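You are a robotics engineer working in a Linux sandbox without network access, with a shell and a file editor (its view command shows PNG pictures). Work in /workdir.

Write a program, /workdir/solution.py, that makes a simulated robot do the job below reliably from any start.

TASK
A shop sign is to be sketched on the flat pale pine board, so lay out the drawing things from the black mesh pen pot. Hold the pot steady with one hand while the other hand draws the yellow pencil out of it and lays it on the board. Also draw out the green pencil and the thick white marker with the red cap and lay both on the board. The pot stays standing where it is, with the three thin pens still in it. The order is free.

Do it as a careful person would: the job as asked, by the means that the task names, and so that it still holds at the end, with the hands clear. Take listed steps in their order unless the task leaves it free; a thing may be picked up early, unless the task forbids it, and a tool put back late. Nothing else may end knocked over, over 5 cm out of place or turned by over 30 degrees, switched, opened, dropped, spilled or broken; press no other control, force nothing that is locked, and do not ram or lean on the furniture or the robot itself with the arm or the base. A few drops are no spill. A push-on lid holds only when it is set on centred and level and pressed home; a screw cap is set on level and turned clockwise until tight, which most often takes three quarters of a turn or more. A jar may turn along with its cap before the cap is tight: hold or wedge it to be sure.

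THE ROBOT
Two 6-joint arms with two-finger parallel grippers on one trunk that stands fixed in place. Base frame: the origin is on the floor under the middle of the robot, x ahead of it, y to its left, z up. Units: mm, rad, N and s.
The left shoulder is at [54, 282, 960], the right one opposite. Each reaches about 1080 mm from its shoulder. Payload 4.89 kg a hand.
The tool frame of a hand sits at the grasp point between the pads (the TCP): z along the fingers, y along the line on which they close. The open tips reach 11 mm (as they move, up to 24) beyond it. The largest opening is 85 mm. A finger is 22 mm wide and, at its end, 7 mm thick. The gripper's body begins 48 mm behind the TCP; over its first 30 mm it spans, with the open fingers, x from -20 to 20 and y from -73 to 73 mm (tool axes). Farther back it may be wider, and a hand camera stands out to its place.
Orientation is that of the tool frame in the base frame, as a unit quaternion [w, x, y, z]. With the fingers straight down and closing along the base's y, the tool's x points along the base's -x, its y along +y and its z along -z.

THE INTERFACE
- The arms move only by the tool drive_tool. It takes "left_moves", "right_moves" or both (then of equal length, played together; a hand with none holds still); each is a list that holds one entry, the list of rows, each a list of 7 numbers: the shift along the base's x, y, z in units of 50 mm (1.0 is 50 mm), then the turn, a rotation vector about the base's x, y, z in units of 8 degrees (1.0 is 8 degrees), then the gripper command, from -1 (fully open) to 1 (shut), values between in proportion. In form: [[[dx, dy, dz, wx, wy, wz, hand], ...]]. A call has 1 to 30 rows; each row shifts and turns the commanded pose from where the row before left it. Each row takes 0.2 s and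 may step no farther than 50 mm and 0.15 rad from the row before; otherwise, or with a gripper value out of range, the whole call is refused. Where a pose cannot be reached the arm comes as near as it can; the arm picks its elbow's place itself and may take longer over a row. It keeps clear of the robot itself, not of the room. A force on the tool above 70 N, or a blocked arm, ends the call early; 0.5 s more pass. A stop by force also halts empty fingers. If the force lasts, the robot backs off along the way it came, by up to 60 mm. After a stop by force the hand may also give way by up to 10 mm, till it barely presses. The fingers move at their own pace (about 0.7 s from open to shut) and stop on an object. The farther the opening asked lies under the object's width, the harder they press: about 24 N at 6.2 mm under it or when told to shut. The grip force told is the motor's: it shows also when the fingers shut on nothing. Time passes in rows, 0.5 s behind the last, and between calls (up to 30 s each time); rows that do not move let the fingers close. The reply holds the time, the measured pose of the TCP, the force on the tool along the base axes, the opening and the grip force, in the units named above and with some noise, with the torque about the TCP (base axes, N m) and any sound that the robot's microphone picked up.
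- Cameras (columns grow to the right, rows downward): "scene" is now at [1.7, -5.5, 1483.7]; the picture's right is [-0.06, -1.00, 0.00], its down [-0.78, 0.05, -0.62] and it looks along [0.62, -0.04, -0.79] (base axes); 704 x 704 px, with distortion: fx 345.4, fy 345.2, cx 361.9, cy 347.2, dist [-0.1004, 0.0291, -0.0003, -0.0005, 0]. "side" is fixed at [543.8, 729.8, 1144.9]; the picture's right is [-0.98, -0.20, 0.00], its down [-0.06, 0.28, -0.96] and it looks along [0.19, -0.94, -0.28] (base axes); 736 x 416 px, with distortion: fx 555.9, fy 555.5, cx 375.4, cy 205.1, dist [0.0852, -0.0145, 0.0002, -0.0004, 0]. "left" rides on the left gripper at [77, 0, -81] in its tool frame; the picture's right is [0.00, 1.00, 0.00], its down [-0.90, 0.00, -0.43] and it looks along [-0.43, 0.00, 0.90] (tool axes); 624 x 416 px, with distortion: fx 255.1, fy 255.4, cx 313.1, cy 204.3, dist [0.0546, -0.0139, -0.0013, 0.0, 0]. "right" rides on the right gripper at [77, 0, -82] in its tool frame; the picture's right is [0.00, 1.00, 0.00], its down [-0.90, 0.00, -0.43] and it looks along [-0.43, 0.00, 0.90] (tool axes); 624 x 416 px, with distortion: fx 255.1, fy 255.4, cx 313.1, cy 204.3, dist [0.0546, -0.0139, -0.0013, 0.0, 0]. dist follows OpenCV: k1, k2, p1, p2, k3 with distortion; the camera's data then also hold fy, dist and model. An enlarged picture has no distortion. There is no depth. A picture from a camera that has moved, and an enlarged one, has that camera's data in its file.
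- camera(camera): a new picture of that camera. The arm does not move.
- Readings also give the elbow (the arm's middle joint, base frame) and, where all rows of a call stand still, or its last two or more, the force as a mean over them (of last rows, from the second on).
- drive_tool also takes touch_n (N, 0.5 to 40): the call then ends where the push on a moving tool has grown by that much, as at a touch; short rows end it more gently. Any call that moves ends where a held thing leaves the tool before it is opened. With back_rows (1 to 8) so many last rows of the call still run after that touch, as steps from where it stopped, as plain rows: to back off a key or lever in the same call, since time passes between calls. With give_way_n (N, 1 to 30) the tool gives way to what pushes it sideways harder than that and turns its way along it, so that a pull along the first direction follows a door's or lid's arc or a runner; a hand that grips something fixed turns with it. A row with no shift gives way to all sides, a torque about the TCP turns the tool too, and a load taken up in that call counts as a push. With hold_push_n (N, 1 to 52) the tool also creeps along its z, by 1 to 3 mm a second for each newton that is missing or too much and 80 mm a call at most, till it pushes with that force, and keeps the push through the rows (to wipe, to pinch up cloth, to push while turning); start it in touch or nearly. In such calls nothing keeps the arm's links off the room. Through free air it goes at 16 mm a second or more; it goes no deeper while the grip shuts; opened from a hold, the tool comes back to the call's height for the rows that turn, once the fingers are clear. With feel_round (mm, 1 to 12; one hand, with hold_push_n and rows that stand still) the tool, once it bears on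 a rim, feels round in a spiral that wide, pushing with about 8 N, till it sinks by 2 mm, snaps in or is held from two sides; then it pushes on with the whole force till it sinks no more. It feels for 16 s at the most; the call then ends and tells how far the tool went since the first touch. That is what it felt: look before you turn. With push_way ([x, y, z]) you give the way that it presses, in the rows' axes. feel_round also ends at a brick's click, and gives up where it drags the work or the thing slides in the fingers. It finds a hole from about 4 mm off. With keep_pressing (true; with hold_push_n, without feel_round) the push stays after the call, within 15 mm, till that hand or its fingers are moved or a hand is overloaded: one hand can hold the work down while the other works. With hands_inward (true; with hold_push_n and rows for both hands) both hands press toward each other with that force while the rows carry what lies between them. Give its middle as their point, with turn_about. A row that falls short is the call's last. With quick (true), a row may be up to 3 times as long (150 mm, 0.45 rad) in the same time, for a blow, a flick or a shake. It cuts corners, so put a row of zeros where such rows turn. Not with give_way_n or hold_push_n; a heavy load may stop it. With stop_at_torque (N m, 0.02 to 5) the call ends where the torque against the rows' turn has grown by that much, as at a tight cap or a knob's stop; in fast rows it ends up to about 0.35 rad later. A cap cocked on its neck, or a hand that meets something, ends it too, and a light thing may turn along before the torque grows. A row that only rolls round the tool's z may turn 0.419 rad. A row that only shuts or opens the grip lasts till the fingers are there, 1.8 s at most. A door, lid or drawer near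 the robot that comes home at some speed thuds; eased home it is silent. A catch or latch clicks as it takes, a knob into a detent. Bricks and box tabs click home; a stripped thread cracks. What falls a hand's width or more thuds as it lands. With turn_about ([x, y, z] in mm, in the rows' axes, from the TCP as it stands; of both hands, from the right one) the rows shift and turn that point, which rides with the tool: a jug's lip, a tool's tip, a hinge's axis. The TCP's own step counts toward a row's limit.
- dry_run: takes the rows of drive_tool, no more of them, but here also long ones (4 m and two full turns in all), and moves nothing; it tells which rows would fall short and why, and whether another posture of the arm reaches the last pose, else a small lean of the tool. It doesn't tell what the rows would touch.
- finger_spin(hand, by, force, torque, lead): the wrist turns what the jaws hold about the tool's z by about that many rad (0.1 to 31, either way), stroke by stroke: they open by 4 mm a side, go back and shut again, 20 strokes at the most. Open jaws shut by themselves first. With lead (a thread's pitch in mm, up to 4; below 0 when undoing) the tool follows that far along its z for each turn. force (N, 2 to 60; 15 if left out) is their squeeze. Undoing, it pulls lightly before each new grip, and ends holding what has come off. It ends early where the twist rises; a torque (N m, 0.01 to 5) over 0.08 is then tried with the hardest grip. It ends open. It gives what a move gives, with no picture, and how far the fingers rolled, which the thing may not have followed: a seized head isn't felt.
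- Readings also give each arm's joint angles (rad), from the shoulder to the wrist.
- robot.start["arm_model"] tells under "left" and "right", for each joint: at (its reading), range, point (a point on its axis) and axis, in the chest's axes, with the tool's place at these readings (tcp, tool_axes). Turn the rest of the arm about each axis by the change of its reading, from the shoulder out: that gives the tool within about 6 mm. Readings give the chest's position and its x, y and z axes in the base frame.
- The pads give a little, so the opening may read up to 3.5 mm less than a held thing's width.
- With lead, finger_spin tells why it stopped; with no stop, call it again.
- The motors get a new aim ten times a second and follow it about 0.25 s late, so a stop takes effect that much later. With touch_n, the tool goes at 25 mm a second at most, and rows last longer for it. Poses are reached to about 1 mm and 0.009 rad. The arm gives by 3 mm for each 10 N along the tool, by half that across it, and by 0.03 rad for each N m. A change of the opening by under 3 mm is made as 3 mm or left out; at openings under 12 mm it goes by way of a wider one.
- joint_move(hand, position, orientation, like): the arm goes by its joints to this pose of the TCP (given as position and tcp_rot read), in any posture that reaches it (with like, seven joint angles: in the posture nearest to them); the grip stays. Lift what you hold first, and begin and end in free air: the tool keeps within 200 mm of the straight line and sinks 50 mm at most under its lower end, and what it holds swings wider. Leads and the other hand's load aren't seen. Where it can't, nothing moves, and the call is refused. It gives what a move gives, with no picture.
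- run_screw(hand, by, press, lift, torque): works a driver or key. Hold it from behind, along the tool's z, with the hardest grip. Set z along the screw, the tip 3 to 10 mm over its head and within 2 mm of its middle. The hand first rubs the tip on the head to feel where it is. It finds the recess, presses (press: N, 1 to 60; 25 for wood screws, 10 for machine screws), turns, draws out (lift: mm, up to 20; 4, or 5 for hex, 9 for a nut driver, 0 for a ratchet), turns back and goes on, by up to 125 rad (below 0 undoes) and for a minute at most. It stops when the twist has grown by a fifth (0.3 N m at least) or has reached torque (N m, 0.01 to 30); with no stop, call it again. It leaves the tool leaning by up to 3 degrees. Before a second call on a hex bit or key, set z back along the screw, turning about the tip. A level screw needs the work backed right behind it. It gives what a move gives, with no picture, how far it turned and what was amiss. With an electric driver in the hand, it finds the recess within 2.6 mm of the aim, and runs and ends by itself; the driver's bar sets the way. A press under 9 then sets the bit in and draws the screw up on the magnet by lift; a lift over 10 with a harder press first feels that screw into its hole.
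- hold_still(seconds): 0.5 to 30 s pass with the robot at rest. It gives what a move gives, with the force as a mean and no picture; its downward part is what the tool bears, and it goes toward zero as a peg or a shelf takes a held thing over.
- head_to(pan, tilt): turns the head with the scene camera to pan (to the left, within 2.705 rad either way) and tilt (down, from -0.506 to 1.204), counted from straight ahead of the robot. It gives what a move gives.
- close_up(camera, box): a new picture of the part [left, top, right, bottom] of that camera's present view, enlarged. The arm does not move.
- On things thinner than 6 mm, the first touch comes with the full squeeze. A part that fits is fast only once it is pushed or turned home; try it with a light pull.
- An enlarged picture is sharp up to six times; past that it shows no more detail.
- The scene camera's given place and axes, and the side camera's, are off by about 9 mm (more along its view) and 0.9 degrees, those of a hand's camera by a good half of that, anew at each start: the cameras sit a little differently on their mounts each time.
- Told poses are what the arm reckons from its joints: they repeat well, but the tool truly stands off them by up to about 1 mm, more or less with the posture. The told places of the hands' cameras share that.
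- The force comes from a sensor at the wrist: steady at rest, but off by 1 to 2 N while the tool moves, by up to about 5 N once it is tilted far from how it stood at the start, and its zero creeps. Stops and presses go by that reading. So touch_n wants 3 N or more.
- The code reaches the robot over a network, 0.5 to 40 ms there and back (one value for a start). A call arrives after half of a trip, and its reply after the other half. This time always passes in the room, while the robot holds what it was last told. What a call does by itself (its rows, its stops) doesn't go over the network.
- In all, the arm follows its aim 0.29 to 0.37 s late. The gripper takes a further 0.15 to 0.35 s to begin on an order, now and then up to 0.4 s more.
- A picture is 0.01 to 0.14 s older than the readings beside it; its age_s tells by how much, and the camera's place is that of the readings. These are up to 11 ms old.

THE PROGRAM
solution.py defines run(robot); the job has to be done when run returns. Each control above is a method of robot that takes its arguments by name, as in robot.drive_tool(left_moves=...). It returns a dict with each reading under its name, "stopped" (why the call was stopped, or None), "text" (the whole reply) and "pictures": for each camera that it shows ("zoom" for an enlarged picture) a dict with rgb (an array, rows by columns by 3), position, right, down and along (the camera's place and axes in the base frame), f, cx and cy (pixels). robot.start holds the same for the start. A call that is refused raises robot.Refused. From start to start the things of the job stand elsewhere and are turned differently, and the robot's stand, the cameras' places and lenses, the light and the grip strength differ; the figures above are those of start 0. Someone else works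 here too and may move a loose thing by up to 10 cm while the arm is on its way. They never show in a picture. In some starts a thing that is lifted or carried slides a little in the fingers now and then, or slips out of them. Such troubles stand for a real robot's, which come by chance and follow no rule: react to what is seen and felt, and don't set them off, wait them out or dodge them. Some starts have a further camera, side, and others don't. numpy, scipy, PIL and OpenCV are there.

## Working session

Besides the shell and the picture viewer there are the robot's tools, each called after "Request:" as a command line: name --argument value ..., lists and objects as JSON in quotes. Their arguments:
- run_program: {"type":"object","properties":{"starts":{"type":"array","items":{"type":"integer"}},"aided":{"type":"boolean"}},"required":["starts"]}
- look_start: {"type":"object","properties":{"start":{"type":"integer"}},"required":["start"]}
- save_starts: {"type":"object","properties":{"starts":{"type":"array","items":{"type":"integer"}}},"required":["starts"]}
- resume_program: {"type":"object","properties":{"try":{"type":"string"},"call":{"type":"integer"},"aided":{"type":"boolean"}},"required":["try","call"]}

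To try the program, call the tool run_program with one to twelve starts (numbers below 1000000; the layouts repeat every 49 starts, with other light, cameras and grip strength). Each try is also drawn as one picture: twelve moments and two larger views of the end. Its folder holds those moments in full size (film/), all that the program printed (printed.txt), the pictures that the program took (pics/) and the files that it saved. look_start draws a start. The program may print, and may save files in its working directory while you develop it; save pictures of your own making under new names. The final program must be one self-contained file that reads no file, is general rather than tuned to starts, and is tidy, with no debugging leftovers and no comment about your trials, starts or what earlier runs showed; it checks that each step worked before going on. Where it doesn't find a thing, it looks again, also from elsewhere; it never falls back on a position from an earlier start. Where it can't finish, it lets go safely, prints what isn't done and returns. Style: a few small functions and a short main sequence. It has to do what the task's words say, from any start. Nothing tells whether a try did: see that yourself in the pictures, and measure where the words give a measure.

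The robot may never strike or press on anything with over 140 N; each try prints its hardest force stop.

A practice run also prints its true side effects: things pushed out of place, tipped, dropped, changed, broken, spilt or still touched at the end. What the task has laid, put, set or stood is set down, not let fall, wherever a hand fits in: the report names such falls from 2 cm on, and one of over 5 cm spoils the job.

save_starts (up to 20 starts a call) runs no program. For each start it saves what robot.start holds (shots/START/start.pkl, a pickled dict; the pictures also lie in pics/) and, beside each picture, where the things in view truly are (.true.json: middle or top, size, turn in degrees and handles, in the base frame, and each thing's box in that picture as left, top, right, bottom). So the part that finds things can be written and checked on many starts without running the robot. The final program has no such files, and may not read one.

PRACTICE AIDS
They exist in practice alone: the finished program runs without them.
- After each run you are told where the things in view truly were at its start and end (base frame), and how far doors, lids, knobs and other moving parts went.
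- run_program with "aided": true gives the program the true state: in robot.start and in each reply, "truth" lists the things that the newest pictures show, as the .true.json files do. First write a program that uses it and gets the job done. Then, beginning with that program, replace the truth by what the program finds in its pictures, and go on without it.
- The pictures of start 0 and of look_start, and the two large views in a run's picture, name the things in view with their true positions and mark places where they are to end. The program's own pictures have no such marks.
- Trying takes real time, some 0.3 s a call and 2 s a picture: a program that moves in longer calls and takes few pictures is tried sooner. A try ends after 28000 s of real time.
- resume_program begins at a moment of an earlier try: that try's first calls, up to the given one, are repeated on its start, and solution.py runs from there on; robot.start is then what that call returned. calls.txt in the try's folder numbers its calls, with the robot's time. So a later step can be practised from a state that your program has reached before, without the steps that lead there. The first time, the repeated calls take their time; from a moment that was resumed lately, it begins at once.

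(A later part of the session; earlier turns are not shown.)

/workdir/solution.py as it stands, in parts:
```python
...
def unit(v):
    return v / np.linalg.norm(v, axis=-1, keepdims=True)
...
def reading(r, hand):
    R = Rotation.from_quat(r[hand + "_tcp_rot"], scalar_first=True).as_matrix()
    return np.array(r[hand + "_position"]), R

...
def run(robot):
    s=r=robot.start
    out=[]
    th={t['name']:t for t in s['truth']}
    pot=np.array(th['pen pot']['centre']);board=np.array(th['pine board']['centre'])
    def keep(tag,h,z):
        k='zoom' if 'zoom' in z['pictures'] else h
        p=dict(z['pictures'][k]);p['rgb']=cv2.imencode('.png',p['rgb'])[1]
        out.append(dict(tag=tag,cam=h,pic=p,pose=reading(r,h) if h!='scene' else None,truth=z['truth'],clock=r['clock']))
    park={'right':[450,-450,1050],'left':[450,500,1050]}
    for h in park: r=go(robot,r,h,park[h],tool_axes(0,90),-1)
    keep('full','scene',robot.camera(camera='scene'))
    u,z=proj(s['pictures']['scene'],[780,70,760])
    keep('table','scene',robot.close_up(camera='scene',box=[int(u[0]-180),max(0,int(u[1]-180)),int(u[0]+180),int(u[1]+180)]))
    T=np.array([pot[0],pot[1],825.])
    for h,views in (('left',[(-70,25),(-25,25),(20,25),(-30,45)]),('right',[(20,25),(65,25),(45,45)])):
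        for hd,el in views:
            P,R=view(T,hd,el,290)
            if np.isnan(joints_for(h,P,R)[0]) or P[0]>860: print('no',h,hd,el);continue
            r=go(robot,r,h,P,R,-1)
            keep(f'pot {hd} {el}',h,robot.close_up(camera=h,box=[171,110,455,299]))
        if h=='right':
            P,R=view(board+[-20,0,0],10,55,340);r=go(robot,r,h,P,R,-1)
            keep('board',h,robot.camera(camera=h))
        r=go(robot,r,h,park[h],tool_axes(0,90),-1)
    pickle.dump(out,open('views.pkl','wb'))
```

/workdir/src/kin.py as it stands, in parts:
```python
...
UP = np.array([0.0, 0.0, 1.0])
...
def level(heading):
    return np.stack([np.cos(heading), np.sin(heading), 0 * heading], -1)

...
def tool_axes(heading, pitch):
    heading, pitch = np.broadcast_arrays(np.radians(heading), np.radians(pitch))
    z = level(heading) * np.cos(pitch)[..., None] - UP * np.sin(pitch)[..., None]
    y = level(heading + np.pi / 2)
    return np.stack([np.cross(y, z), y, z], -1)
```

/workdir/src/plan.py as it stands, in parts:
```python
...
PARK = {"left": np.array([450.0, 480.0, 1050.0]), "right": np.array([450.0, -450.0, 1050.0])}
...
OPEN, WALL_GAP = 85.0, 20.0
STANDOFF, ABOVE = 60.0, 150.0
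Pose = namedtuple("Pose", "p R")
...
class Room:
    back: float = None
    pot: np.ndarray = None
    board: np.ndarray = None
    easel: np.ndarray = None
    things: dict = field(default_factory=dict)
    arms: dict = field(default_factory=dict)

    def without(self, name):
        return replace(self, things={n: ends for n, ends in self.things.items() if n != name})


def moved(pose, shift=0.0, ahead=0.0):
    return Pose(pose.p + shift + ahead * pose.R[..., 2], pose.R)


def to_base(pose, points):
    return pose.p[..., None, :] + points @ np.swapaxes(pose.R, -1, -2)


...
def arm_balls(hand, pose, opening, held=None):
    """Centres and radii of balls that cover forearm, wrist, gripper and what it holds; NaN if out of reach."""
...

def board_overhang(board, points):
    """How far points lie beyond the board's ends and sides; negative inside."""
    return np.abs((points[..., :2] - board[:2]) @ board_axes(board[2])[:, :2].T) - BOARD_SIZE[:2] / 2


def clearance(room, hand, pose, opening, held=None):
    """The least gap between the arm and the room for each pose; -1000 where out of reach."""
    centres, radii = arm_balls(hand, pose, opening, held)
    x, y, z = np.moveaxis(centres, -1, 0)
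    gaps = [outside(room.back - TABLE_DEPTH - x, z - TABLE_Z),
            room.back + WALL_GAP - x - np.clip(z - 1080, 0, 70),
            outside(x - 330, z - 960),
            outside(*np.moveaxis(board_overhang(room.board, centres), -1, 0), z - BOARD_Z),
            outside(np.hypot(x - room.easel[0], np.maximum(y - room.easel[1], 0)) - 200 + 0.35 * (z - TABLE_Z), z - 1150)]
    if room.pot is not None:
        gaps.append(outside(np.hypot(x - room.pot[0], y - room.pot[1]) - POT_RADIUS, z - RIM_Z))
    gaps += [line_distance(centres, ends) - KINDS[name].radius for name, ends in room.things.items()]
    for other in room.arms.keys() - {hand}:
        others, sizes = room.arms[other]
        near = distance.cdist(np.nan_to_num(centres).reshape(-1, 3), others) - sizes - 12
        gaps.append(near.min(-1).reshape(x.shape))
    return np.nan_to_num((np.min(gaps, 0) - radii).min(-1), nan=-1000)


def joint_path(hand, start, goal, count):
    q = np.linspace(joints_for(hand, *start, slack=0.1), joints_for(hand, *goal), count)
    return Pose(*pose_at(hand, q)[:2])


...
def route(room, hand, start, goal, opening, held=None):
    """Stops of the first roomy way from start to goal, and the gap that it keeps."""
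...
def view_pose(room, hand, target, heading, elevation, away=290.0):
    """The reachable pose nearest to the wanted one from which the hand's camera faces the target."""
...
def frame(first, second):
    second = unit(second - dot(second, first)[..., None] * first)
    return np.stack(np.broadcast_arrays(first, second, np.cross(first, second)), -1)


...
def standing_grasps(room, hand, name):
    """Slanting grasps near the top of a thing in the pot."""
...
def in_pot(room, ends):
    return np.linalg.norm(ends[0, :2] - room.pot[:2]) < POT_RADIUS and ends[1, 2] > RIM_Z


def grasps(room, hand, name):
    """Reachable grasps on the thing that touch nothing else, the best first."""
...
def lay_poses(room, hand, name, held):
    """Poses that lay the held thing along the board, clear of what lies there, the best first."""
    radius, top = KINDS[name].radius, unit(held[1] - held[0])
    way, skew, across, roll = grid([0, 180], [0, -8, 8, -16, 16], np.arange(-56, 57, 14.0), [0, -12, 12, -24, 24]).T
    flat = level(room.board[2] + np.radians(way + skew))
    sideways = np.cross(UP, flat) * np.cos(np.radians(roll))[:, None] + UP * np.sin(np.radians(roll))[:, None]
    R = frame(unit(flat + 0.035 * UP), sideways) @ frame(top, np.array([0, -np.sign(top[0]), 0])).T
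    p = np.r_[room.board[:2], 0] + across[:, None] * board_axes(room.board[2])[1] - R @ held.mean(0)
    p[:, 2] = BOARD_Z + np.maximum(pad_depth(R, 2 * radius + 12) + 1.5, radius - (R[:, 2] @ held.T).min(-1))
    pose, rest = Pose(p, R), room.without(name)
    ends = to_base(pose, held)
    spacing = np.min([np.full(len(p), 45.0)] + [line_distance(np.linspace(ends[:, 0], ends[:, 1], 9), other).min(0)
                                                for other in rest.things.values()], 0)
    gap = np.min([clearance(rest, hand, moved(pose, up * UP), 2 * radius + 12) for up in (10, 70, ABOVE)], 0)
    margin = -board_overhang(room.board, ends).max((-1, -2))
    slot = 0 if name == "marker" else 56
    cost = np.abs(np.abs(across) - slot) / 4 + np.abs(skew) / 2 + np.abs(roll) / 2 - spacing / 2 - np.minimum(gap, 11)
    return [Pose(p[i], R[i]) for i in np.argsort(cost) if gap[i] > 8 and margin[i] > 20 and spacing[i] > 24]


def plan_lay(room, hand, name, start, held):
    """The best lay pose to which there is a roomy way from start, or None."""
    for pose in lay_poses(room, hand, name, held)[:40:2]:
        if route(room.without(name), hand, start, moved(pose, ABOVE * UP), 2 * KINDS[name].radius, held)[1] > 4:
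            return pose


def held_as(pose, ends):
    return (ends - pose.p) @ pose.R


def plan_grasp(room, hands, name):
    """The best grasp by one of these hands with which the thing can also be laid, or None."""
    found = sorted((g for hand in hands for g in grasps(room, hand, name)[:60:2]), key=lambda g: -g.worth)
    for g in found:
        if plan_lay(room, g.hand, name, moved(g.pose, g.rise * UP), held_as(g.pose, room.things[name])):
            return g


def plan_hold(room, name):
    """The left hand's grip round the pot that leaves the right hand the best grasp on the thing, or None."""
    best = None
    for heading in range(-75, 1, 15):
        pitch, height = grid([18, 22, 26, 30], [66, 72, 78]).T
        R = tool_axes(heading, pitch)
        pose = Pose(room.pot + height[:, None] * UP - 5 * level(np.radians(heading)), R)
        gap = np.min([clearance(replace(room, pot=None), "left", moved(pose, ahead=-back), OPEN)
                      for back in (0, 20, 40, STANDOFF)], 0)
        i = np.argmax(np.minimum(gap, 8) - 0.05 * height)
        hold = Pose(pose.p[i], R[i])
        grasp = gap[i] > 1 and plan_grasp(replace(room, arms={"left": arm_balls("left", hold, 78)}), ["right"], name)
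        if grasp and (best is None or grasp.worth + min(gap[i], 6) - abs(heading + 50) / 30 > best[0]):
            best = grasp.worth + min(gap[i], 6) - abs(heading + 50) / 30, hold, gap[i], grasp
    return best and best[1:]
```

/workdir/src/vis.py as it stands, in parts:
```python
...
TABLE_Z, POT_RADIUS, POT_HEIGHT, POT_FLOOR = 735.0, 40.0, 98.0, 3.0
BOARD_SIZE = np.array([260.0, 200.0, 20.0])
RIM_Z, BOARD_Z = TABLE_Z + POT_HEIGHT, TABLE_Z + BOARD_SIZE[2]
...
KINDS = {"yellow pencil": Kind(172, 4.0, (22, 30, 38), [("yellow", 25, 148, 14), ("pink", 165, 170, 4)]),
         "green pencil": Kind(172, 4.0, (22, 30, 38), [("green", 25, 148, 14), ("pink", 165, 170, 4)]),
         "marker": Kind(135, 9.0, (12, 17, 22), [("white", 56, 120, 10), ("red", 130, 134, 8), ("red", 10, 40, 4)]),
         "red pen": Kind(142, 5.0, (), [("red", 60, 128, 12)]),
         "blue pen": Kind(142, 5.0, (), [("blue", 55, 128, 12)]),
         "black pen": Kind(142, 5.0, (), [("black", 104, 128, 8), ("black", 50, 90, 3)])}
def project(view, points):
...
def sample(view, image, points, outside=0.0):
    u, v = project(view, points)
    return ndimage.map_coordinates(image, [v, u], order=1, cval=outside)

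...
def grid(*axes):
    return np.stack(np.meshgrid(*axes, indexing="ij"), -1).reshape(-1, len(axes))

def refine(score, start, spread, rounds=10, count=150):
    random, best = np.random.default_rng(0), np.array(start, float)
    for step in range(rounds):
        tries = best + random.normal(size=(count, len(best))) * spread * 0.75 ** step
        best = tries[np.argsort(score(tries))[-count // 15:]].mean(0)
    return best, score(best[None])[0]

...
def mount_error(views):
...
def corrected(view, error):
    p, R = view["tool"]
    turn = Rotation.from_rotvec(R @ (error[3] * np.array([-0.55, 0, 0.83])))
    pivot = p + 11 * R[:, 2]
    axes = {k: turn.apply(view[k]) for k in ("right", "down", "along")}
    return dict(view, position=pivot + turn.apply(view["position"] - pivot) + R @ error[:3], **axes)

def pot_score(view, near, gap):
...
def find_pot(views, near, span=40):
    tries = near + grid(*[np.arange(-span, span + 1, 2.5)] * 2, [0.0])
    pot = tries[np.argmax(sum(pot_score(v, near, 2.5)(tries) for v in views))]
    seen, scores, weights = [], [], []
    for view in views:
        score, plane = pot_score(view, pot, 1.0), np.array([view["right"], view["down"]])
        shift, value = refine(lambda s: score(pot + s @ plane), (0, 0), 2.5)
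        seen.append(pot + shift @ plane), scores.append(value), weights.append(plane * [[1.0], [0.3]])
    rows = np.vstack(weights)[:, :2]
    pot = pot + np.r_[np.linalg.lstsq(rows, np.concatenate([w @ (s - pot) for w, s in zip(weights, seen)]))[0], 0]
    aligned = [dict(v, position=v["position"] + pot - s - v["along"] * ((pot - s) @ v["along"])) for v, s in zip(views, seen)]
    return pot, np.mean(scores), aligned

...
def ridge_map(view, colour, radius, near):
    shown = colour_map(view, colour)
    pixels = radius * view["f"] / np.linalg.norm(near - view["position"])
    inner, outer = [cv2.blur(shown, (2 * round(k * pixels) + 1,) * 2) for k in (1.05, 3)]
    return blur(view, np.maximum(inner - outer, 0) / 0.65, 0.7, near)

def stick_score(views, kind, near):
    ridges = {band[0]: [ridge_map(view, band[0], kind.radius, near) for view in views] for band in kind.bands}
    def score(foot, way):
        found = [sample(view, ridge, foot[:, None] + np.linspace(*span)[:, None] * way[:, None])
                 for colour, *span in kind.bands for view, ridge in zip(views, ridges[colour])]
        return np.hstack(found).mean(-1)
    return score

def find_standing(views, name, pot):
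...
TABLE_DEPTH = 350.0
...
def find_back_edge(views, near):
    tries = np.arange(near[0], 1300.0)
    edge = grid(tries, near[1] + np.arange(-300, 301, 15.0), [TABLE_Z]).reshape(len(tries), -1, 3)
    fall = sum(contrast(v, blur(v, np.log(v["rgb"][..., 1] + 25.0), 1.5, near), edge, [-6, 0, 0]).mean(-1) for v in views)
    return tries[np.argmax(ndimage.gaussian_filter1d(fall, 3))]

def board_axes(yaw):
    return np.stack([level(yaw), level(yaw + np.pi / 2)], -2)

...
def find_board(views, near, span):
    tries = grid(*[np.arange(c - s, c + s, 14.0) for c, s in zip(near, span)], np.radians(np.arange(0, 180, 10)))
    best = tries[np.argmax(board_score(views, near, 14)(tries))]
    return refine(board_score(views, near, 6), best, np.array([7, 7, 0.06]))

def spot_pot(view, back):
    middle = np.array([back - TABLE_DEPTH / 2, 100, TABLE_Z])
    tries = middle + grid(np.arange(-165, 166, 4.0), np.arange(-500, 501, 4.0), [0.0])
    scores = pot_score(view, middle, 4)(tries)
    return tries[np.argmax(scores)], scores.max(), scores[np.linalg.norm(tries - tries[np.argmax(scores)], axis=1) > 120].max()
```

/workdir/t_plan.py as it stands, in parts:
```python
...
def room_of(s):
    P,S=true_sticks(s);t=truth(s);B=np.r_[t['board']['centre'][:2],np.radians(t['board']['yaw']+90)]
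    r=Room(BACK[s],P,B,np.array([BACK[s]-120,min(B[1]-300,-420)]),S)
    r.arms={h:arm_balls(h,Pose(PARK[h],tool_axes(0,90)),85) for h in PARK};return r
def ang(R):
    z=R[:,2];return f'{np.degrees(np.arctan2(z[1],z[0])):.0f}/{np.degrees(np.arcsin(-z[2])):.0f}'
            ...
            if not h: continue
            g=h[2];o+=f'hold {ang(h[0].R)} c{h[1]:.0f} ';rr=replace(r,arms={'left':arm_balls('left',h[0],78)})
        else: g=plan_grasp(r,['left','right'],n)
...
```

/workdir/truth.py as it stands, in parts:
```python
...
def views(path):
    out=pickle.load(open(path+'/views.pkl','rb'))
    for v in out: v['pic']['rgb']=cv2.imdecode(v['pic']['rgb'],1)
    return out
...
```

```bash
cd /workdir && cat > t_dbg.py <<'E'
from t_plan import *
for s in (33,37,23,32,42):
    r=room_of(s).without('green pencil')
    if s in (33,32,42): r=r.without('marker')
    n='yellow pencil'
    g=grasps(r,'right',n);print(s,r.board,len(g),[(ang(x.pose.R),round(x.worth)) for x in g[:5]])
    g=grasps(r,'left',n);print('  left',len(g),[(ang(x.pose.R),round(x.worth)) for x in g[:5]])
    pose,op,rise,w=standing_grasps(r,'right',n);rest=r.without(n)
    st=[clearance(rest,'right',moved(pose,ahead=-b),op) for b in (0,20,60)]+[clearance(rest,'right',moved(pose,rise*UP),op)]
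    st=np.array(st).T;k=np.argsort(-st.min(1))[:4]
    for i in k: print('   ',ang(pose.R[i]),st[i].round())
    k=np.argsort(-st[:,:3].min(1))[:4]
    for i in k: print('   *',ang(pose.R[i]),st[i].round())
E
python3 t_dbg.py
```

```text
33 [ 7.41000000e+02 -1.51000000e+02 -5.75958653e-01] 107 [('48/52', 13), ('40/52', 13), ('48/40', 13), ('40/40', 13), ('25/40', 13)]
  left 515 [('-80/28', 14), ('-88/28', 14), ('-80/22', 14), ('-65/28', 14), ('-72/28', 14)]
    48/46 [ 17.  20.  36. 132.]
    32/46 [ 16.  17.  36. 120.]
    48/40 [ 16.  18.  33. 133.]
    40/46 [ 16.  18.  36. 125.]
   * 48/46 [ 17.  20.  36. 132.]
   * 32/46 [ 16.  17.  36. 120.]
   * 48/40 [ 16.  18.  33. 133.]
   * 40/46 [ 16.  18.  36. 125.]
37 [794.         -78.           4.59021593] 122 [('18/34', 13), ('10/34', 13), ('10/28', 13), ('48/40', 13), ('63/40', 13)]
  left 439 [('-58/28', 14), ('-58/22', 14), ('-50/28', 14), ('-35/28', 14), ('-42/28', 14)]
    48/46 [15. 15. 36. 23.]
    40/46 [14. 14. 38. 32.]
    63/40 [14. 15. 32. 14.]
    32/46 [14. 14. 39. 41.]
   * 40/58 [   17.    18.    44. -1000.]
   * 48/52 [   17.    17.    40. -1000.]
   * 70/46 [   17.    19.    36. -1000.]
   * 63/46 [16. 18. 36.  5.]
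23 [ 832.        -161.           4.6774824] 384 [('-42/28', 14), ('-42/22', 13), ('-42/34', 13), ('-42/28', 13), ('-35/28', 13)]
  left 589 [('-65/28', 14), ('-65/22', 14), ('-58/28', 14), ('-50/28', 14), ('-72/28', 14)]
    32/58 [ 17.  18.  44. 126.]
    63/46 [ 17.  19.  36. 114.]
    40/52 [ 16.  17.  40. 129.]
    55/46 [ 16.  18.  36. 123.]
   * 32/58 [ 17.  18.  44. 126.]
   * 63/46 [ 17.  19.  36. 114.]
   * 40/52 [ 16.  17.  40. 129.]
   * 55/46 [ 16.  18.  36. 123.]
32 [718.         -97.           1.46607657] 0 []
  left 406 [('85/22', 13), ('78/28', 13), ('85/16', 13), ('78/34', 13), ('70/28', 13)]
    -110/16 [-1000. -1000. -1000. -1000.]
    -110/16 [-1000. -1000. -1000. -1000.]
    -110/16 [-1000. -1000. -1000. -1000.]
    -110/22 [-1000. -1000. -1000. -1000.]
   * -110/16 [-1000. -1000. -1000. -1000.]
   * -110/16 [-1000. -1000. -1000. -1000.]
   * -110/16 [-1000. -1000. -1000. -1000.]
   * -110/22 [-1000. -1000. -1000. -1000.]
42 [798.         -91.           1.11701072] 0 []
  left 245 [('2/40', 13), ('-5/40', 13), ('-27/40', 13), ('-12/40', 13), ('-20/40', 13)]
    -110/16 [-1000. -1000. -1000. -1000.]
    -110/16 [-1000. -1000. -1000. -1000.]
    -110/16 [-1000. -1000. -1000. -1000.]
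    -110/22 [-1000. -1000. -1000. -1000.]
   * -110/16 [-1000. -1000. -1000. -1000.]
   * -110/16 [-1000. -1000. -1000. -1000.]
   * -110/16 [-1000. -1000. -1000. -1000.]
   * -110/22 [-1000. -1000. -1000. -1000.]
```

```bash
cd /workdir && cat > t_dbg.py <<'E'
from t_plan import *
for s in (33,37,23):
    room=room_of(s).without('green pencil')
    n='yellow pencil';print(s)
    for heading in range(-90, 46, 15):
        pitch, height = grid([18, 22, 26, 30], [66, 72, 78]).T
        R = tool_axes(heading, pitch)
        pose = Pose(room.pot + height[:, None] * UP - 5 * level(np.radians(heading)), R)
        gap = np.min([clearance(replace(room, pot=None), "left", moved(pose, ahead=-back), OPEN)
                      for back in (0, 20, 40, STANDOFF)], 0)
        i = np.argmax(np.minimum(gap, 8) - 0.05 * height)
        hold = Pose(pose.p[i], R[i])
        rr=replace(room, arms={"left": arm_balls("left", hold, 78)})
        g=grasps(rr,'right',n)
        print('  ',heading,gap[i].round(),len(g),[(ang(x.pose.R),round(x.worth)) for x in g[:3]], [len(lay_poses(rr,'right',n,held_as(x.pose,room.things[n]))) for x in g[:3]])
E
python3 t_dbg.py
```

```text
33
   -90 10.0 1 [('70/52', 4)] [225]
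   -75 11.0 0 [] []
   -60 11.0 0 [] []
   -45 4.0 0 [] []
   -30 -15.0 0 [] []
   -15 -11.0 0 [] []
   0 6.0 0 [] []
   15 8.0 15 [('55/52', 12), ('63/52', 12), ('55/52', 11)] [225, 225, 225]
   30 9.0 11 [('78/46', 12), ('70/46', 12), ('70/46', 11)] [225, 225, 225]
   45 12.0 3 [('92/40', 8), ('78/46', 4), ('40/52', 3)] [225, 225, 205]
37
   -90 -12.0 122 [('18/34', 13), ('10/34', 13), ('10/28', 13)] [113, 105, 145]
   -75 -1.0 122 [('70/34', 12), ('63/46', 12), ('70/40', 11)] [145, 82, 119]
   -60 10.0 0 [] []
   -45 11.0 0 [] []
   -30 10.0 0 [] []
   -15 9.0 0 [] []
   0 11.0 0 [] []
   15 12.0 0 [] []
   30 9.0 0 [] []
   45 8.0 0 [] []
23
   -90 9.0 151 [('55/58', 12), ('63/52', 12), ('63/58', 11)] [24, 79, 34]
   -75 9.0 6 [('85/58', 5), ('85/52', 5), ('78/58', 5)] [60, 84, 54]
   -60 11.0 0 [] []
   -45 11.0 0 [] []
   -30 9.0 0 [] []
   -15 10.0 0 [] []
   0 12.0 9 [('25/58', 8), ('-12/58', 6), ('32/58', 5)] [0, 0, 0]
   15 10.0 43 [('-35/58', 11), ('48/58', 11), ('2/58', 11)] [0, 0, 0]
   30 8.0 73 [('63/58', 12), ('78/58', 12), ('70/58', 12)] [0, 0, 0]
   45 9.0 63 [('25/58', 12), ('85/58', 12), ('100/52', 12)] [0, 0, 3]
```

```bash
cd /workdir && cat > t_dbg.py <<'E'
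from t_plan import *
for s in (33,37,23):
    room=room_of(s).without('green pencil')
    n='yellow pencil';print(s)
    g=[x for x in grasps(room,'right',n) if x.pose.R[1,2]>0.3][0]
    print(ang(g.pose.R),g.pose.p-room.pot)
    for heading in (-60,-45):
        R = tool_axes(heading, 26)
        hold = Pose(room.pot + 66 * UP - 5 * level(np.radians(heading)), R)
        A,ra=arm_balls('left',hold,78)
        for pose in (g.pose,moved(g.pose,ahead=-60),moved(g.pose,g.rise*UP)):
            B,rb=arm_balls('right',pose,g.opening)
            d=distance.cdist(A,B)-ra[:,None]-rb;i,j=np.unravel_index(d.argmin(),d.shape)
            print('  ',heading,d.min().round(),i,(A[i]-room.pot).round(),ra[i],j,(B[j]-room.pot).round(),rb[j])
E
python3 t_dbg.py
```

```text
33
48/52 [-20.13161037  28.82394533 155.96261698]
   -60 -4.0 87 [-39.  55. 149.] 13.0 31 [-28.  44. 145.] 7.0
   -60 36.0 87 [-39.  55. 149.] 13.0 16 [-45.  24. 190.] 3.5
   -60 132.0 92 [-42.  73. 155.] 19.0 26 [-26.  41. 305.] 3.5
   -45 -3.0 50 [-43.  52. 149.] 13.0 32 [-33.  39. 153.] 7.0
   -45 27.0 87 [-52.  43. 149.] 13.0 26 [-51.  14. 181.] 3.5
   -45 132.0 92 [-59.  59. 155.] 19.0 26 [-26.  41. 305.] 3.5
37
48/40 [-36.04762256  18.55758164 161.73595746]
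   -60 -3.0 87 [-39.  55. 149.] 13.0 16 [-34.  43. 153.] 3.5
   -60 52.0 87 [-39.  55. 149.] 13.0 16 [-65.   9. 191.] 3.5
   -60 140.0 92 [-42.  73. 155.] 19.0 26 [-39.  34. 312.] 3.5
   -45 -8.0 87 [-52.  43. 149.] 13.0 31 [-43.  35. 152.] 7.0
   -45 39.0 87 [-52.  43. 149.] 13.0 21 [-68.   5. 186.] 3.5
   -45 138.0 92 [-59.  59. 155.] 19.0 26 [-39.  34. 312.] 3.5
23
63/52 [-27.96773681  21.82239161 155.96261698]
   -60 -3.0 87 [-39.  55. 149.] 13.0 16 [-33.  44. 143.] 3.5
   -60 45.0 87 [-39.  55. 149.] 13.0 16 [-51.  11. 190.] 3.5
   -60 133.0 92 [-42.  73. 155.] 19.0 26 [-37.  32. 305.] 3.5
   -45 -5.0 87 [-52.  43. 149.] 13.0 31 [-40.  34. 145.] 7.0
   -45 36.0 87 [-52.  43. 149.] 13.0 16 [-51.  11. 190.] 3.5
   -45 132.0 92 [-59.  59. 155.] 19.0 26 [-37.  32. 305.] 3.5
```

```bash
cd /workdir && cat > t_dbg.py <<'E'
from t_plan import *
for s in (33,37,23,10,2):
    room=room_of(s).without('green pencil')
    n='yellow pencil';print(s)
    for heading in np.arange(-90, 31, 10):
      o=f'  {heading}'
      for pitch,height in ((13,87),(19,76),(26,64)):
        R = tool_axes(heading, pitch)
        hold = Pose(room.pot + height * UP - 5 * level(np.radians(heading)), R)
        gap = np.min([clearance(replace(room, pot=None), "left", moved(hold, ahead=-back), OPEN)
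                      for back in (0, 20, 40, STANDOFF)], 0)
        rr=replace(room, arms={"left": arm_balls("left", hold, 78)})
        g=[x for x in grasps(rr,'right',n) if x.pose.R[1,2]>0]
        o+=f' | {gap:.0f} {len(g)} '+(f'{ang(g[0].pose.R)} w{g[0].worth:.0f}' if g else '')
      print(o)
E
sed -i 's/- sizes - 12/- sizes - 6/' src/plan.py; python3 t_dbg.py
```

```text
33
  -90 | 7 107 48/40 w13 | 8 107 63/52 w12 | 10 59 55/52 w8
  -80 | 9 107 78/46 w13 | 10 99 48/52 w12 | 11 10 92/22 w5
  -70 | 9 105 48/46 w12 | 10 66 92/40 w10 | 11 0 
  -60 | -1000 0  | 10 50 55/52 w9 | 11 0 
  -50 | -5 66 63/52 w12 | -5 45 92/40 w8 | 3 0 
  -40 | -13 49 85/40 w12 | -15 41 92/34 w10 | -12 0 
  -30 | -21 36 78/46 w12 | -23 30 85/40 w11 | -18 18 100/28 w5
  -20 | -23 37 85/40 w12 | -24 27 85/40 w11 | -19 14 92/34 w10
  -10 | -16 44 85/40 w12 | -16 36 92/34 w11 | -11 21 40/52 w10
  0 | 2 49 40/52 w13 | 1 42 48/52 w12 | 5 31 40/52 w12
  10 | 6 49 48/52 w13 | 7 45 48/52 w13 | 9 39 48/52 w13
  20 | 6 39 78/46 w13 | 7 40 78/46 w13 | 8 29 78/46 w13
  30 | 6 26 78/46 w13 | 8 27 78/46 w13 | 9 25 78/46 w13
37
  -90 | -12 122 18/34 w13 | -12 122 18/34 w13 | -12 122 48/40 w13
  -80 | -1000 0  | -5 122 48/40 w13 | -6 122 63/46 w12
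  -70 | -1000 122 63/40 w13 | 4 122 10/34 w12 | 3 31 78/28 w9
  -60 | 7 107 40/46 w12 | 9 80 33/52 w10 | 10 0 
  -50 | 7 71 63/46 w12 | 10 26 48/52 w7 | 11 0 
  -40 | 4 40 70/40 w11 | 10 6 63/46 w5 | 11 0 
  -30 | 2 19 78/28 w10 | 9 3 78/34 w5 | 10 0 
  -20 | 1 6 78/34 w8 | 8 2 78/34 w3 | 10 0 
  -10 | 1 0  | 9 0  | 10 0 
  0 | 1 3 25/46 w9 | 10 1 32/46 w4 | 11 1 32/46 w3
  10 | 1 13 40/46 w11 | 10 7 40/46 w10 | 12 2 48/46 w6
  20 | 2 13 55/46 w12 | 10 9 55/46 w11 | 11 7 55/46 w11
  30 | 4 15 18/46 w12 | 8 8 18/46 w11 | 9 5 70/40 w10
23
  -90 | -1000 0  | 8 257 63/52 w13 | 9 257 63/58 w12
  -80 | -1000 0  | 8 257 63/52 w13 | 9 161 70/58 w12
  -70 | 7 252 78/58 w13 | 8 223 63/58 w12 | 10 66 92/58 w10
  -60 | 9 201 108/46 w13 | 10 130 108/46 w12 | 11 8 108/58 w6
  -50 | 5 155 100/58 w12 | 10 99 108/58 w11 | 11 0 
  -40 | 4 122 100/58 w12 | 9 85 108/58 w11 | 10 0 
  -30 | 7 94 92/58 w12 | 8 76 108/58 w11 | 10 0 
  -20 | 7 81 100/46 w13 | 9 68 108/46 w12 | 10 7 2/58 w7
  -10 | 8 90 100/46 w13 | 9 73 108/58 w12 | 11 48 10/58 w10
  0 | 5 109 108/46 w13 | 10 80 108/46 w12 | 12 49 25/58 w11
  10 | 3 119 48/58 w13 | 10 99 40/58 w13 | 11 64 48/58 w12
  20 | 4 135 63/52 w13 | 8 118 55/52 w13 | 10 82 55/58 w13
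  30 | 6 135 70/40 w13 | 7 124 63/52 w13 | 8 101 70/58 w13
10
  -90 | 8 206 70/52 w13 | 9 206 70/52 w13 | 10 206 70/52 w13
  -80 | 7 206 70/52 w13 | 8 206 70/52 w13 | 9 206 70/58 w12
  -70 | -1000 0  | 8 206 78/52 w13 | 9 75 70/58 w11
  -60 | 7 179 78/52 w13 | 9 142 70/58 w12 | 10 7 85/52 w6
  -50 | 9 130 70/46 w12 | 10 61 70/52 w11 | 11 0 
  -40 | 9 88 78/46 w12 | 10 34 78/52 w10 | 11 0 
  -30 | 8 54 78/46 w12 | 9 24 85/52 w7 | 10 0 
  -20 | 7 31 92/40 w12 | 8 22 92/40 w7 | 10 0 
  -10 | 7 22 92/40 w11 | 9 13 100/34 w10 | 10 2 18/52 w2
  0 | 9 33 25/58 w11 | 10 19 32/58 w10 | 11 11 32/58 w10
  10 | 9 49 32/58 w12 | 10 34 40/58 w12 | 12 21 32/58 w12
  20 | 9 64 63/58 w13 | 10 49 55/58 w13 | 11 36 48/58 w12
  30 | 7 74 70/52 w13 | 8 62 70/52 w13 | 9 44 63/58 w13
2
  -90 | 9 218 85/40 w13 | 10 183 92/46 w12 | 11 20 92/58 w6
  -80 | -1000 0  | 8 182 100/52 w12 | 10 34 108/58 w8
  -70 | -1000 184 85/40 w13 | 8 177 108/40 w12 | 10 37 108/58 w8
  -60 | 7 169 85/40 w13 | 9 161 100/40 w12 | 10 112 108/58 w11
  -50 | 9 169 85/40 w13 | 10 153 85/40 w13 | 12 136 92/46 w12
  -40 | 9 182 85/40 w13 | 8 167 85/40 w13 | 10 142 92/40 w13
  -30 | 4 190 85/40 w13 | 2 185 85/40 w13 | 4 162 85/40 w13
  -20 | -14 188 18/52 w13 | -16 188 18/52 w13 | -14 176 85/40 w13
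  -10 | -28 179 85/40 w13 | -29 183 85/40 w13 | -26 166 85/40 w13
  0 | -35 162 85/40 w13 | -36 165 85/40 w13 | -33 161 85/40 w13
  10 | -34 147 85/40 w13 | -36 156 85/40 w13 | -33 155 85/40 w13
  20 | -27 137 85/40 w13 | -30 148 85/40 w13 | -27 153 85/40 w13
  30 | -16 126 85/40 w13 | -20 137 18/52 w13 | -17 139 85/40 w13
```

```bash
cd /workdir && python3 - <<'E'
import re
p=open('src/plan.py').read()
p=p.replace('''    easel: np.ndarray = None
''','''    easel: np.ndarray = None
    keep_out: float = 0.0
''')
p=p.replace('''- POT_RADIUS, z - RIM_Z))''','''- POT_RADIUS, z - RIM_Z) - room.keep_out)''')
p=p.replace('flat + 0.035 * UP','flat + 0.055 * UP')
i=p.index('def plan_hold')
p=p[:i]+'''def plan_hold(room, name):
    """The left hand's grip round the pot and the best grasp on the thing that it leaves the right hand, or None."""
    options = []
    for heading, pitch in grid(np.arange(-90, 21, 10.0), [13, 19, 26]):
        hold = Pose(room.pot + (110 - 1.77 * pitch) * UP - 5 * level(np.radians(heading)), tool_axes(heading, pitch))
        gap = min(clearance(replace(room, pot=None), "left", moved(hold, ahead=-back), OPEN) for back in (0, 25, STANDOFF))
        busy = replace(room, arms={"left": arm_balls("left", hold, 2 * POT_RADIUS)})
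        for grasp in grasps(busy, "right", name)[:1] if gap > 2 else []:
            options.append((grasp.worth + min(gap, 7) - abs(heading + 50) / 30 - abs(pitch - 20) / 10, hold, busy))
    for _, hold, busy in sorted(options, key=lambda option: -option[0]):
        if grasp := plan_grasp(busy, ["right"], name):
            return hold, grasp
'''
open('src/plan.py','w').write(p)
t=open('t_plan.py').read()
t=t.replace("g=h[2];o+=f'hold {ang(h[0].R)} c{h[1]:.0f} '","g=h[1];o+=f'hold {ang(h[0].R)} '")
open('t_plan.py','w').write(t)
v=open('src/vis.py').read()
v=v.replace("return pot, np.mean(scores), aligned","return pot, min(scores), aligned")
i=v.index('def spot_pot')
v=v[:i]+'''def spot_pot(view, back):
    middle = np.array([back - TABLE_DEPTH / 2, 100, TABLE_Z])
    tries = middle + grid(np.arange(-165, 166, 4.0), np.arange(-500, 501, 4.0), [0.0])
    scores = pot_score(view, middle, 4)(tries)
    return tries[np.argmax(scores)], scores.max()

def board_overhang(board, points):
    """How far points lie beyond the board's ends and sides; negative inside."""
    return np.abs((points[..., :2] - board[:2]) @ board_axes(board[2])[:, :2].T) - BOARD_SIZE[:2] / 2

def resting(board, kind, places):
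    """The ends of a thing that lies with its middle and heading at places, on the board or the table."""
    line = np.c_[places[:, :2], np.zeros(len(places))][:, None] + np.c_[[-0.5, 0, 0.5]] * kind.length * level(places[:, 2])[:, None]
    on = board_overhang(board, line).max(-1) < 0
    line[..., 2] = np.where(on | on[:, 1:2], BOARD_Z, TABLE_Z) + kind.radius
    return line[:, ::2]

def find_lying(views, name, board, near, span):
    kind, near = KINDS[name], np.r_[near[:2], BOARD_Z]
    score = stick_score(views, kind, near)
    def fit(places):
        ends = resting(board, kind, places)
        return score(ends[:, 0], unit(ends[:, 1] - ends[:, 0]))
    spots = grid(*[np.arange(c - s, c + s, 2.0) for c, s in zip(near, span)], [0.0])
    shown = sum(sample(v, ridge_map(v, kind.bands[0][0], kind.radius, near), resting(board, kind, spots).mean(1)) for v in views)
    spots = spots[np.argsort(-shown)[:2400:2]]
    tries = (spots[:, None] + grid([0], [0], np.radians(np.arange(0, 360, 4)))).reshape(-1, 3)
    best, value = refine(fit, tries[np.argmax(fit(tries))], np.array([5, 5, 0.04]))
    return resting(board, kind, best[None])[0], value

def find_again(view, name, ends, side):
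    """The thing's ends shifted along side to where the view shows it."""
    score = stick_score([view], KINDS[name], ends[1])
    def fit(shifts):
        tried = ends + shifts[..., None] * side
        return score(tried[:, 0], unit(tried[:, 1] - tried[:, 0]))
    tries = grid(np.arange(-12, 12.1, 1.5), np.arange(-9, 9.1, 0.75))
    best, value = refine(fit, tries[np.argmax(fit(tries))], np.array([1.5, 0.7]), rounds=5)
    return ends + best[:, None] * side, value
'''
open('src/vis.py','w').write(v)
p=open('src/plan.py').read()
a=p.index('def board_overhang');b=p.index('def clearance')
open('src/plan.py','w').write(p[:a]+p[b:])
E
cat > src/act.py <<'E'
from src.plan import *
import pickle  #D
LOG = []  #D
def note(job, *words):  #D
    print(f"[{job.state['clock']:.0f}]", *[np.round(w, 2).tolist() if isinstance(w, (np.ndarray, float)) else w for w in words], flush=True)  #D
def keep(job, tag, view, reply):  #D
    LOG.append(dict(tag=tag, pic=dict(view, rgb=cv2.imencode('.png', view['rgb'])[1]), truth=reply.get('truth'), clock=job.state['clock']))  #D

WANTED = ("green pencil", "yellow pencil", "marker")
NEAR_BOX = [155, 100, 471, 310]


class Failed(Exception):
    """A step did not work, so the room has to be looked at afresh."""


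class Job:
    def __init__(self, robot):
        self.robot, self.state, self.room = robot, robot.start, Room()
        self.opening = dict.fromkeys(PARK, OPEN)
        self.finger_views, self.mount = {hand: [] for hand in PARK}, {}

    def pose(self, hand):
        return Pose(*reading(self.state, hand))

    def gap(self, hand):
        return self.state[hand + "_finger_gap"]


def drive(job, hand, steps, **guards):
    """Play the steps with one hand; returns why it was stopped, if it was."""
    rows = np.c_[np.vstack([steps, np.zeros(6)]), np.full(len(steps) + 1, 1 - 2 * job.opening[hand] / OPEN)]
    for first in range(0, len(rows), 30):
        job.state = job.robot.drive_tool(**{hand + "_moves": [rows[first:first + 30].tolist()]}, **guards)
        if job.state["stopped"]:
            note(job, "STOP", hand, job.state["stopped"])  #D
            break
    job.room.arms[hand] = arm_balls(hand, job.pose(hand), job.opening[hand])
    return job.state["stopped"]


def steps_along(path):
    turns = Rotation.from_matrix(path.R[1:] @ np.swapaxes(path.R[:-1], 1, 2)).as_rotvec()
    return np.c_[np.diff(path.p, axis=0) / 50, turns / np.radians(8)]


def expect_at(job, hand, goal, stopped):
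    if stopped or np.linalg.norm(job.pose(hand).p - goal.p) > 6:
        raise Failed(f"the {hand} hand did not get where it was sent: {stopped}")


def swing(job, hand, goal):
    """Move the hand by evenly turning joints."""
    fine = joint_path(hand, job.pose(hand), goal, 41)
    if np.isnan(fine.p).any():
        raise Failed(f"the {hand} arm has no way to its next pose")
    count = 40 * np.linalg.norm(steps_along(fine).reshape(-1, 3), axis=1).max() / 0.85
    expect_at(job, hand, goal, drive(job, hand, steps_along(joint_path(hand, job.pose(hand), goal, int(count) + 2))))


def glide(job, hand, goal, pace=20.0, **guards):
    """Move the hand in a straight line, by at most pace mm a row."""
    whole = steps_along(Pose(*map(np.array, zip(job.pose(hand), goal))))
    count = int(max(np.linalg.norm(whole[0, :3]) * 50 / pace, np.linalg.norm(whole[0, 3:]) * 2)) + 1
    return drive(job, hand, np.repeat(whole / count, count, 0), **guards)


def travel(job, room, hand, goal, held=None):
    stops, gap = route(room, hand, job.pose(hand), goal, job.opening[hand], held)
    if len(stops) > 1 or gap < 10: note(job, "route", hand, len(stops), gap)  #D
    if gap < -2:
        raise Failed(f"the {hand} arm has no free way")
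    for stop in stops:
        swing(job, hand, stop)


def set_fingers(job, hand, opening):
    job.opening[hand] = opening
    drive(job, hand, np.zeros((4, 6)))


def park(job, room, hand):
    travel(job, room, hand, Pose(PARK[hand], tool_axes(0, 90)))


def picture(job, hand, box=None, tag=""):
    reply = job.robot.close_up(camera=hand, box=box) if box else job.robot.camera(camera=hand)
    view = dict(reply["pictures"]["zoom" if box else hand], tool=tuple(job.pose(hand)), hand=hand)
    keep(job, tag, view, reply)  #D
    return view


def calibrated(job, view):
    return corrected(view, job.mount[view["hand"]])


def overview(job):
    """Find the table's back edge, the pot and the board roughly, with the head's camera."""
    room, middle = job.room, np.array([780.0, 70.0, TABLE_Z])
    for pan, half in ((0.05, 180), (0.25, 220), (-0.15, 220)):
        job.state = job.robot.head_to(pan=pan, tilt=0.75)
        u, v = map(int, project(job.robot.camera(camera="scene")["pictures"]["scene"], middle))
        reply = job.robot.close_up(camera="scene", box=[u - half, v - half, u + half, v + half])
        view = reply["pictures"]["zoom"]
        keep(job, "head", view, reply)  #D
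        back = find_back_edge([view], middle)
        pot, pot_fit = spot_pot(view, back)
        board, board_fit = find_board([view], np.array([back - TABLE_DEPTH / 2, -60, TABLE_Z]), (150, 330))
        note(job, "head", back, pot, pot_fit, board, board_fit)  #D
        if pot_fit > 0.36 and board_fit > 0.4:
            room.back, room.pot, room.board = back, pot, board
            if room.easel is None:
                room.easel = np.array([back - 120, min(board[1] - 300, -420)])
            return view
    raise Failed("the pot or the board is not in sight")


def view_from(job, hand, target, heading, elevation, away, box=None, tag=""):
    room = replace(job.room, keep_out=70.0, things={}, back=job.room.back - 10)
    goal = view_pose(room, hand, target, heading, elevation, away)
    if goal is None:
        return []
    travel(job, room, hand, goal)
    view = picture(job, hand, box, tag)
    job.finger_views[hand].append(view)
    return [view]


def survey(job):
    """Look at the pot from all reachable sides and at the board from above, and find the things."""
    room = job.room
    head = overview(job)
    room.things, rough = {}, replace(room, keep_out=70.0, things={})
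    round_pot, middle = [], room.pot + 90 * UP
    for heading, elevation in ((25, 28), (-20, 50), (-65, 28)):
        round_pot += view_from(job, "left", middle, heading, elevation, 290, NEAR_BOX, "pot")
    park(job, rough, "left")
    for heading, elevation in ((25, 50), (65, 28)):
        round_pot += view_from(job, "right", middle, heading, elevation, 290, NEAR_BOX, "pot")
    over_board = view_from(job, "right", np.r_[room.board[:2], BOARD_Z], 10, 70, 300, [78, 52, 546, 364], "board")
    park(job, rough, "right")
    job.mount = {hand: mount_error(views[-6:])[0] for hand, views in job.finger_views.items()}
    round_pot, over_board = [[calibrated(job, view) for view in views] for views in (round_pot, over_board)]
    room.pot, pot_fit, round_pot = find_pot(round_pot, room.pot)
    room.back = find_back_edge(round_pot, room.pot - 30 * level(0.0))
    room.board, board_fit = find_board(over_board, np.r_[room.board[:2], TABLE_Z], (50, 50))
    note(job, "survey", job.mount["left"], job.mount["right"], room.back, room.pot, pot_fit, room.board, board_fit)  #D
    if pot_fit < 0.2 or board_fit < 0.4:
        raise Failed("the pot or the board moved while it was looked at")
    for name in KINDS:
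        standing, standing_fit = find_standing(round_pot, name, room.pot)
        lying, lying_fit = find_lying(over_board, name, room.board, room.board, (190, 190)) if name in WANTED else (None, 0.0)
        room.things[name] = lying if lying_fit > standing_fit else standing
        note(job, "  ", name, standing_fit, lying_fit, room.things[name].round())  #D


def pick(job, name, grasp):
    """Take the thing and lift it clear; returns its ends in the tool frame."""
    room, hand = job.room, grasp.hand
    job.opening[hand] = grasp.opening
    travel(job, room, hand, moved(grasp.pose, ahead=-STANDOFF))
    ends, side = room.things[name], grasp.pose.R[:, 1]
    seen, fit = find_again(calibrated(job, picture(job, hand, [78, 0, 546, 312], "aim " + name)), name, ends, side)
    share = (grasp.pose.p - ends[0]) @ unit(ends[1] - ends[0]) / KINDS[name].length
    shift = (seen - ends)[0] * (1 - share) + (seen - ends)[1] * share
    note(job, "aim", name, hand, fit, (seen - ends) @ side, shift @ side)  #D
    if fit < 0.15 or np.linalg.norm(shift) > 6:
        raise Failed(f"the {name} is not where it was")
    goal = moved(grasp.pose, shift)
    glide(job, hand, moved(goal, ahead=-45))
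    expect_at(job, hand, goal, glide(job, hand, goal, 5.0, touch_n=6))
    set_fingers(job, hand, 0.0)
    note(job, "gap", job.gap(hand), job.state[hand + "_grip_force"], job.state[hand + "_contact_force"])  #D
    picture(job, hand, [78, 0, 546, 312], "closed")  #D
    if abs(job.gap(hand) - 2 * KINDS[name].radius + 1) > 4:
        raise Failed(f"the fingers did not close on the {name}")
    held = held_as(goal, seen)
    top = moved(goal, grasp.rise * UP)
    expect_at(job, hand, top, glide(job, hand, top, 10.0))
    return held


def lay(job, name, hand, held):
    room = job.room.without(name)
    goal = plan_lay(room, hand, name, job.pose(hand), held)
    if goal is None:
        raise Failed(f"there is no place for the {name}")
    travel(job, room, hand, moved(goal, ABOVE * UP), held)
    view = calibrated(job, picture(job, hand, None, "lay " + name))
    board, fit = find_board([view], np.r_[room.board[:2], TABLE_Z], (120, 120))
    note(job, "board", board - room.board, fit, job.gap(hand))  #D
    expect_at(job, hand, moved(goal, 20 * UP), glide(job, hand, moved(goal, 20 * UP)))
    glide(job, hand, goal, 4.0, touch_n=4)
    note(job, "down", job.pose(hand).p - goal.p, job.state[hand + "_contact_force"], job.gap(hand))  #D
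    picture(job, hand, None, "down")  #D
    set_fingers(job, hand, 2 * KINDS[name].radius + 12)
    job.room.things[name] = to_base(goal, held)
    glide(job, hand, moved(goal, ABOVE * UP))
    job.opening[hand] = OPEN
    park(job, job.room, hand)


def hold_pot(job, hold):
    travel(job, job.room, "left", moved(hold, ahead=-STANDOFF - 25))
    picture(job, "left", [78, 52, 546, 364], "hold")  #D
    expect_at(job, "left", hold, glide(job, "left", hold, 5.0, touch_n=6))
    set_fingers(job, "left", 2 * POT_RADIUS - 8)
    note(job, "hold gap", job.gap("left"), job.state["left_grip_force"], job.state["left_contact_force"])  #D


def release_pot(job):
    set_fingers(job, "left", OPEN)
    glide(job, "left", moved(job.pose("left"), ahead=-STANDOFF - 25), 10.0)
    park(job, job.room, "left")


def on_board(room, name):
    ends = room.things.get(name)
    return ends is not None and not in_pot(room, ends) and board_overhang(room.board, ends).max() < -3


def move_one(job, names):
    room = job.room
    for name in names:
        if name == "yellow pencil" and in_pot(room, room.things[name]):
            hold, grasp = plan_hold(room, name) or (None, None)
        else:
            hold, grasp = None, plan_grasp(room, PARK, name)
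        if grasp:
            note(job, "plan", name, grasp.hand, grasp.pose.p, grasp.pose.R[:, 2], grasp.worth)  #D
            if hold:
                hold_pot(job, hold)
            lay(job, name, grasp.hand, pick(job, name, grasp))
            if hold:
                release_pot(job)
            return
    raise Failed("nothing can be grasped")


def run(robot):
    job = Job(robot)
    try:  #D
        for hand in PARK:
            swing(job, hand, Pose(PARK[hand], tool_axes(0, 90)))
        for _ in range(5):
            survey(job)
            names = [name for name in WANTED if not on_board(job.room, name)]
            if not names:
                break
            move_one(job, names)
    except Failed as why:  #D
        print("FAILED", why)  #D
    finally:  #D
        pickle.dump(LOG, open("views.pkl", "wb"))  #D
E
cat > build.py <<'E'
import sys,re
out=''
for m in ('kin','vis','plan','act'):
    out+=''.join(l for l in open(f'src/{m}.py') if not l.startswith('from src.'))+'\n'
open('solution.py','w').write(out)
E
python3 build.py && python3 -c "import solution" && python3 t_plan.py 33 37 23
```

```text
Traceback (most recent call last):
  File "/workdir/t_plan.py", line 20, in <module>
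    else: g=plan_grasp(r,['left','right'],n)
            ~~~~~~~~~~^^^^^^^^^^^^^^^^^^^^^^
  File "/workdir/src/plan.py", line 213, in plan_grasp
    found = sorted((g for hand in hands for g in grasps(room, hand, name)[:60:2]), key=lambda g: -g.worth)
  File "/workdir/src/plan.py", line 213, in <genexpr>
    found = sorted((g for hand in hands for g in grasps(room, hand, name)[:60:2]), key=lambda g: -g.worth)
                                                 ~~~~~~^^^^^^^^^^^^^^^^^^
  File "/workdir/src/plan.py", line 170, in grasps
    standing = in_pot(room, room.things[name])
                            ~~~~~~~~~~~^^^^^^
KeyError: 'green pencil'
```

```bash
cd /workdir && sed -i 's/-420)\]),S)/-420)]),things=S)/' t_plan.py && python3 t_plan.py 33 37 23
```

```text
33: g:l 108/28 c12 w13 n1 | hold -80/13 y:r 78/46 c12 w13 n2 | m:l 108/34 c6 w11 n1 |  13s
37: g:l 10/34 c10 w12 n1 | hold -50/13 y:r 63/46 c8 w12 n2 | m:l -12/34 c6 w9 n1 |  17s
23: g:l 2/40 c13 w13 n1 | hold -80/19 y:r 63/52 c12 w13 n2 | m:l -20/34 c6 w8 n1 |  21s
```

Request:
run_program --starts '[0]' --aided true

```text
start 0: the program ran to its end; ended at 270 s after 124 calls; force stops 0; side effects: none; picture: runs/008_start0/film.png
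truly, at the start (base frame, mm): pen pot middle [810.0, 169.0, 784.0], turned -87.0 degrees; pencil middle [839.0, 154.0, 824.0], turned 154.0 degrees; pine board middle [701.0, -142.0, 745.0], turned 14.0 degrees; pencil middle [781.0, 183.0, 824.0], turned -25.0 degrees; marker pen middle [811.0, 185.0, 806.0], turned 20.0 degrees; pen middle [787.0, 152.0, 810.0], turned 33.0 degrees; pen middle [811.0, 141.0, 810.0], turned 95.0 degrees; pen middle [834.0, 183.0, 810.0], turned -151.0 degrees
truly, at the end (base frame, mm): pen pot middle [810.0, 169.0, 784.0], turned -87.0 degrees; pencil middle [646.0, -155.0, 759.0], turned -77.0 degrees; pine board middle [701.0, -142.0, 745.0], turned 14.0 degrees; pencil middle [757.0, -130.0, 759.0], turned -76.0 degrees; marker pen middle [701.0, -146.0, 765.0], turned -78.0 degrees; table easel middle [808.0, -520.0, 938.0], turned -138.0 degrees
7.0, 738.0], [812.0, 185.0, 873.0]]
[101]    red pen 0.42 0.0 [[795.0, 157.0, 738.0], [780.0, 149.0, 879.0]]
[101]    blue pen 0.55 0.0 [[814.0, 150.0, 738.0], [813.0, 134.0, 879.0]]
[101]    black pen 0.45 0.0 [[832.0, 178.0, 738.0], [839.0, 187.0, 880.0]]
[101] plan yellow pencil right [836.69, 145.46, 896.34] [0.65, 0.41, -0.64] 12.74
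[129] hold gap 79.1 23.1 [0.7, 2.9, 1.3]
[134] aim yellow pencil right 0.20510918 [0.0, -0.93] -0.86
[140] gap 7.7 23.9 [-1.1, -2.0, 0.8]
[145] route right 2 29.09
[151] board [3.9, -0.69, 0.03] 0.39867508 7.7
[156] down [-0.21, -0.07, 0.57] [0.0, 1.4, 1.9] 7.7
[175] head 928.0 [812.0, 184.0, 735.0] 0.65691745 [709.82, -119.03, 1.82] 0.65751994
[202] survey [-8.07, -1.28, -0.23, 0.0] [1.21, -0.65, -6.6, -0.0] 929.17 [811.17, 169.23, 735.0] 0.46786427 [700.88, -144.97, 1.79] 0.8356839
[202]    yellow pencil 0.03 0.68136245 [[666.0, -241.0, 759.0], [627.0, -74.0, 759.0]]
[202]    green pencil 0.03 0.63039136 [[776.0, -217.0, 759.0], [737.0, -50.0, 759.0]]
[202]    marker 0.52 0.34116268 [[811.0, 187.0, 738.0], [813.0, 185.0, 873.0]]
[202]    red pen 0.42 0.0 [[796.0, 157.0, 738.0], [783.0, 147.0, 879.0]]
[202]    blue pen 0.56 0.0 [[814.0, 150.0, 738.0], [816.0, 134.0, 879.0]]
[202]    black pen 0.47 0.0 [[832.0, 178.0, 738.0], [840.0, 187.0, 879.0]]
[202] plan marker left [802.01, 191.03, 859.35] [0.74, -0.38, -0.56] 10.5
[210] aim marker left 0.51745963 [-1.32, -1.49] -1.47
[216] gap 16.8 23.7 [1.1, 1.2, 1.2]
[221] route left 2 30.31
[228] board [30.73, -18.7, -1.5] 0.3382088 16.8
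[232] STOP left stopped in row 7 (left hand): the force on the tool changed by as much as was asked; the commanded pose now lies on the row's line, as far along as the tool got
[232] down [0.28, 0.52, 6.75] [0.4, 1.2, 0.0] 16.8
[243] head 928.0 [812.0, 184.0, 735.0] 0.71535236 [709.65, -119.08, 1.82] 0.6579671
[270] survey [-8.07, -1.26, -0.29, 0.0] [1.24, -0.62, -6.41, -0.0] 929.02 [811.02, 169.14, 735.0] 0.52328604 [700.45, -145.16, 1.79] 0.83501947
[270]    yellow pencil 0.01 0.6556027 [[666.0, -241.0, 759.0], [627.0, -74.0, 759.0]]
[270]    green pencil 0.01 0.6156954 [[777.0, -217.0, 759.0], [737.0, -50.0, 759.0]]
[270]    marker 0.17 0.34336862 [[789.0, -241.0, 764.0], [913.0, -295.0, 744.0]]
[270]    red pen 0.44 0.0 [[794.0, 158.0, 738.0], [783.0, 147.0, 879.0]]
[270]    blue pen 0.56 0.0 [[813.0, 150.0, 738.0], [817.0, 134.0, 879.0]]
[270]    black pen 0.56 0.0 [[832.0, 180.0, 738.0], [840.0, 187.0, 880.0]]
FAILED nothing can be grasped
```

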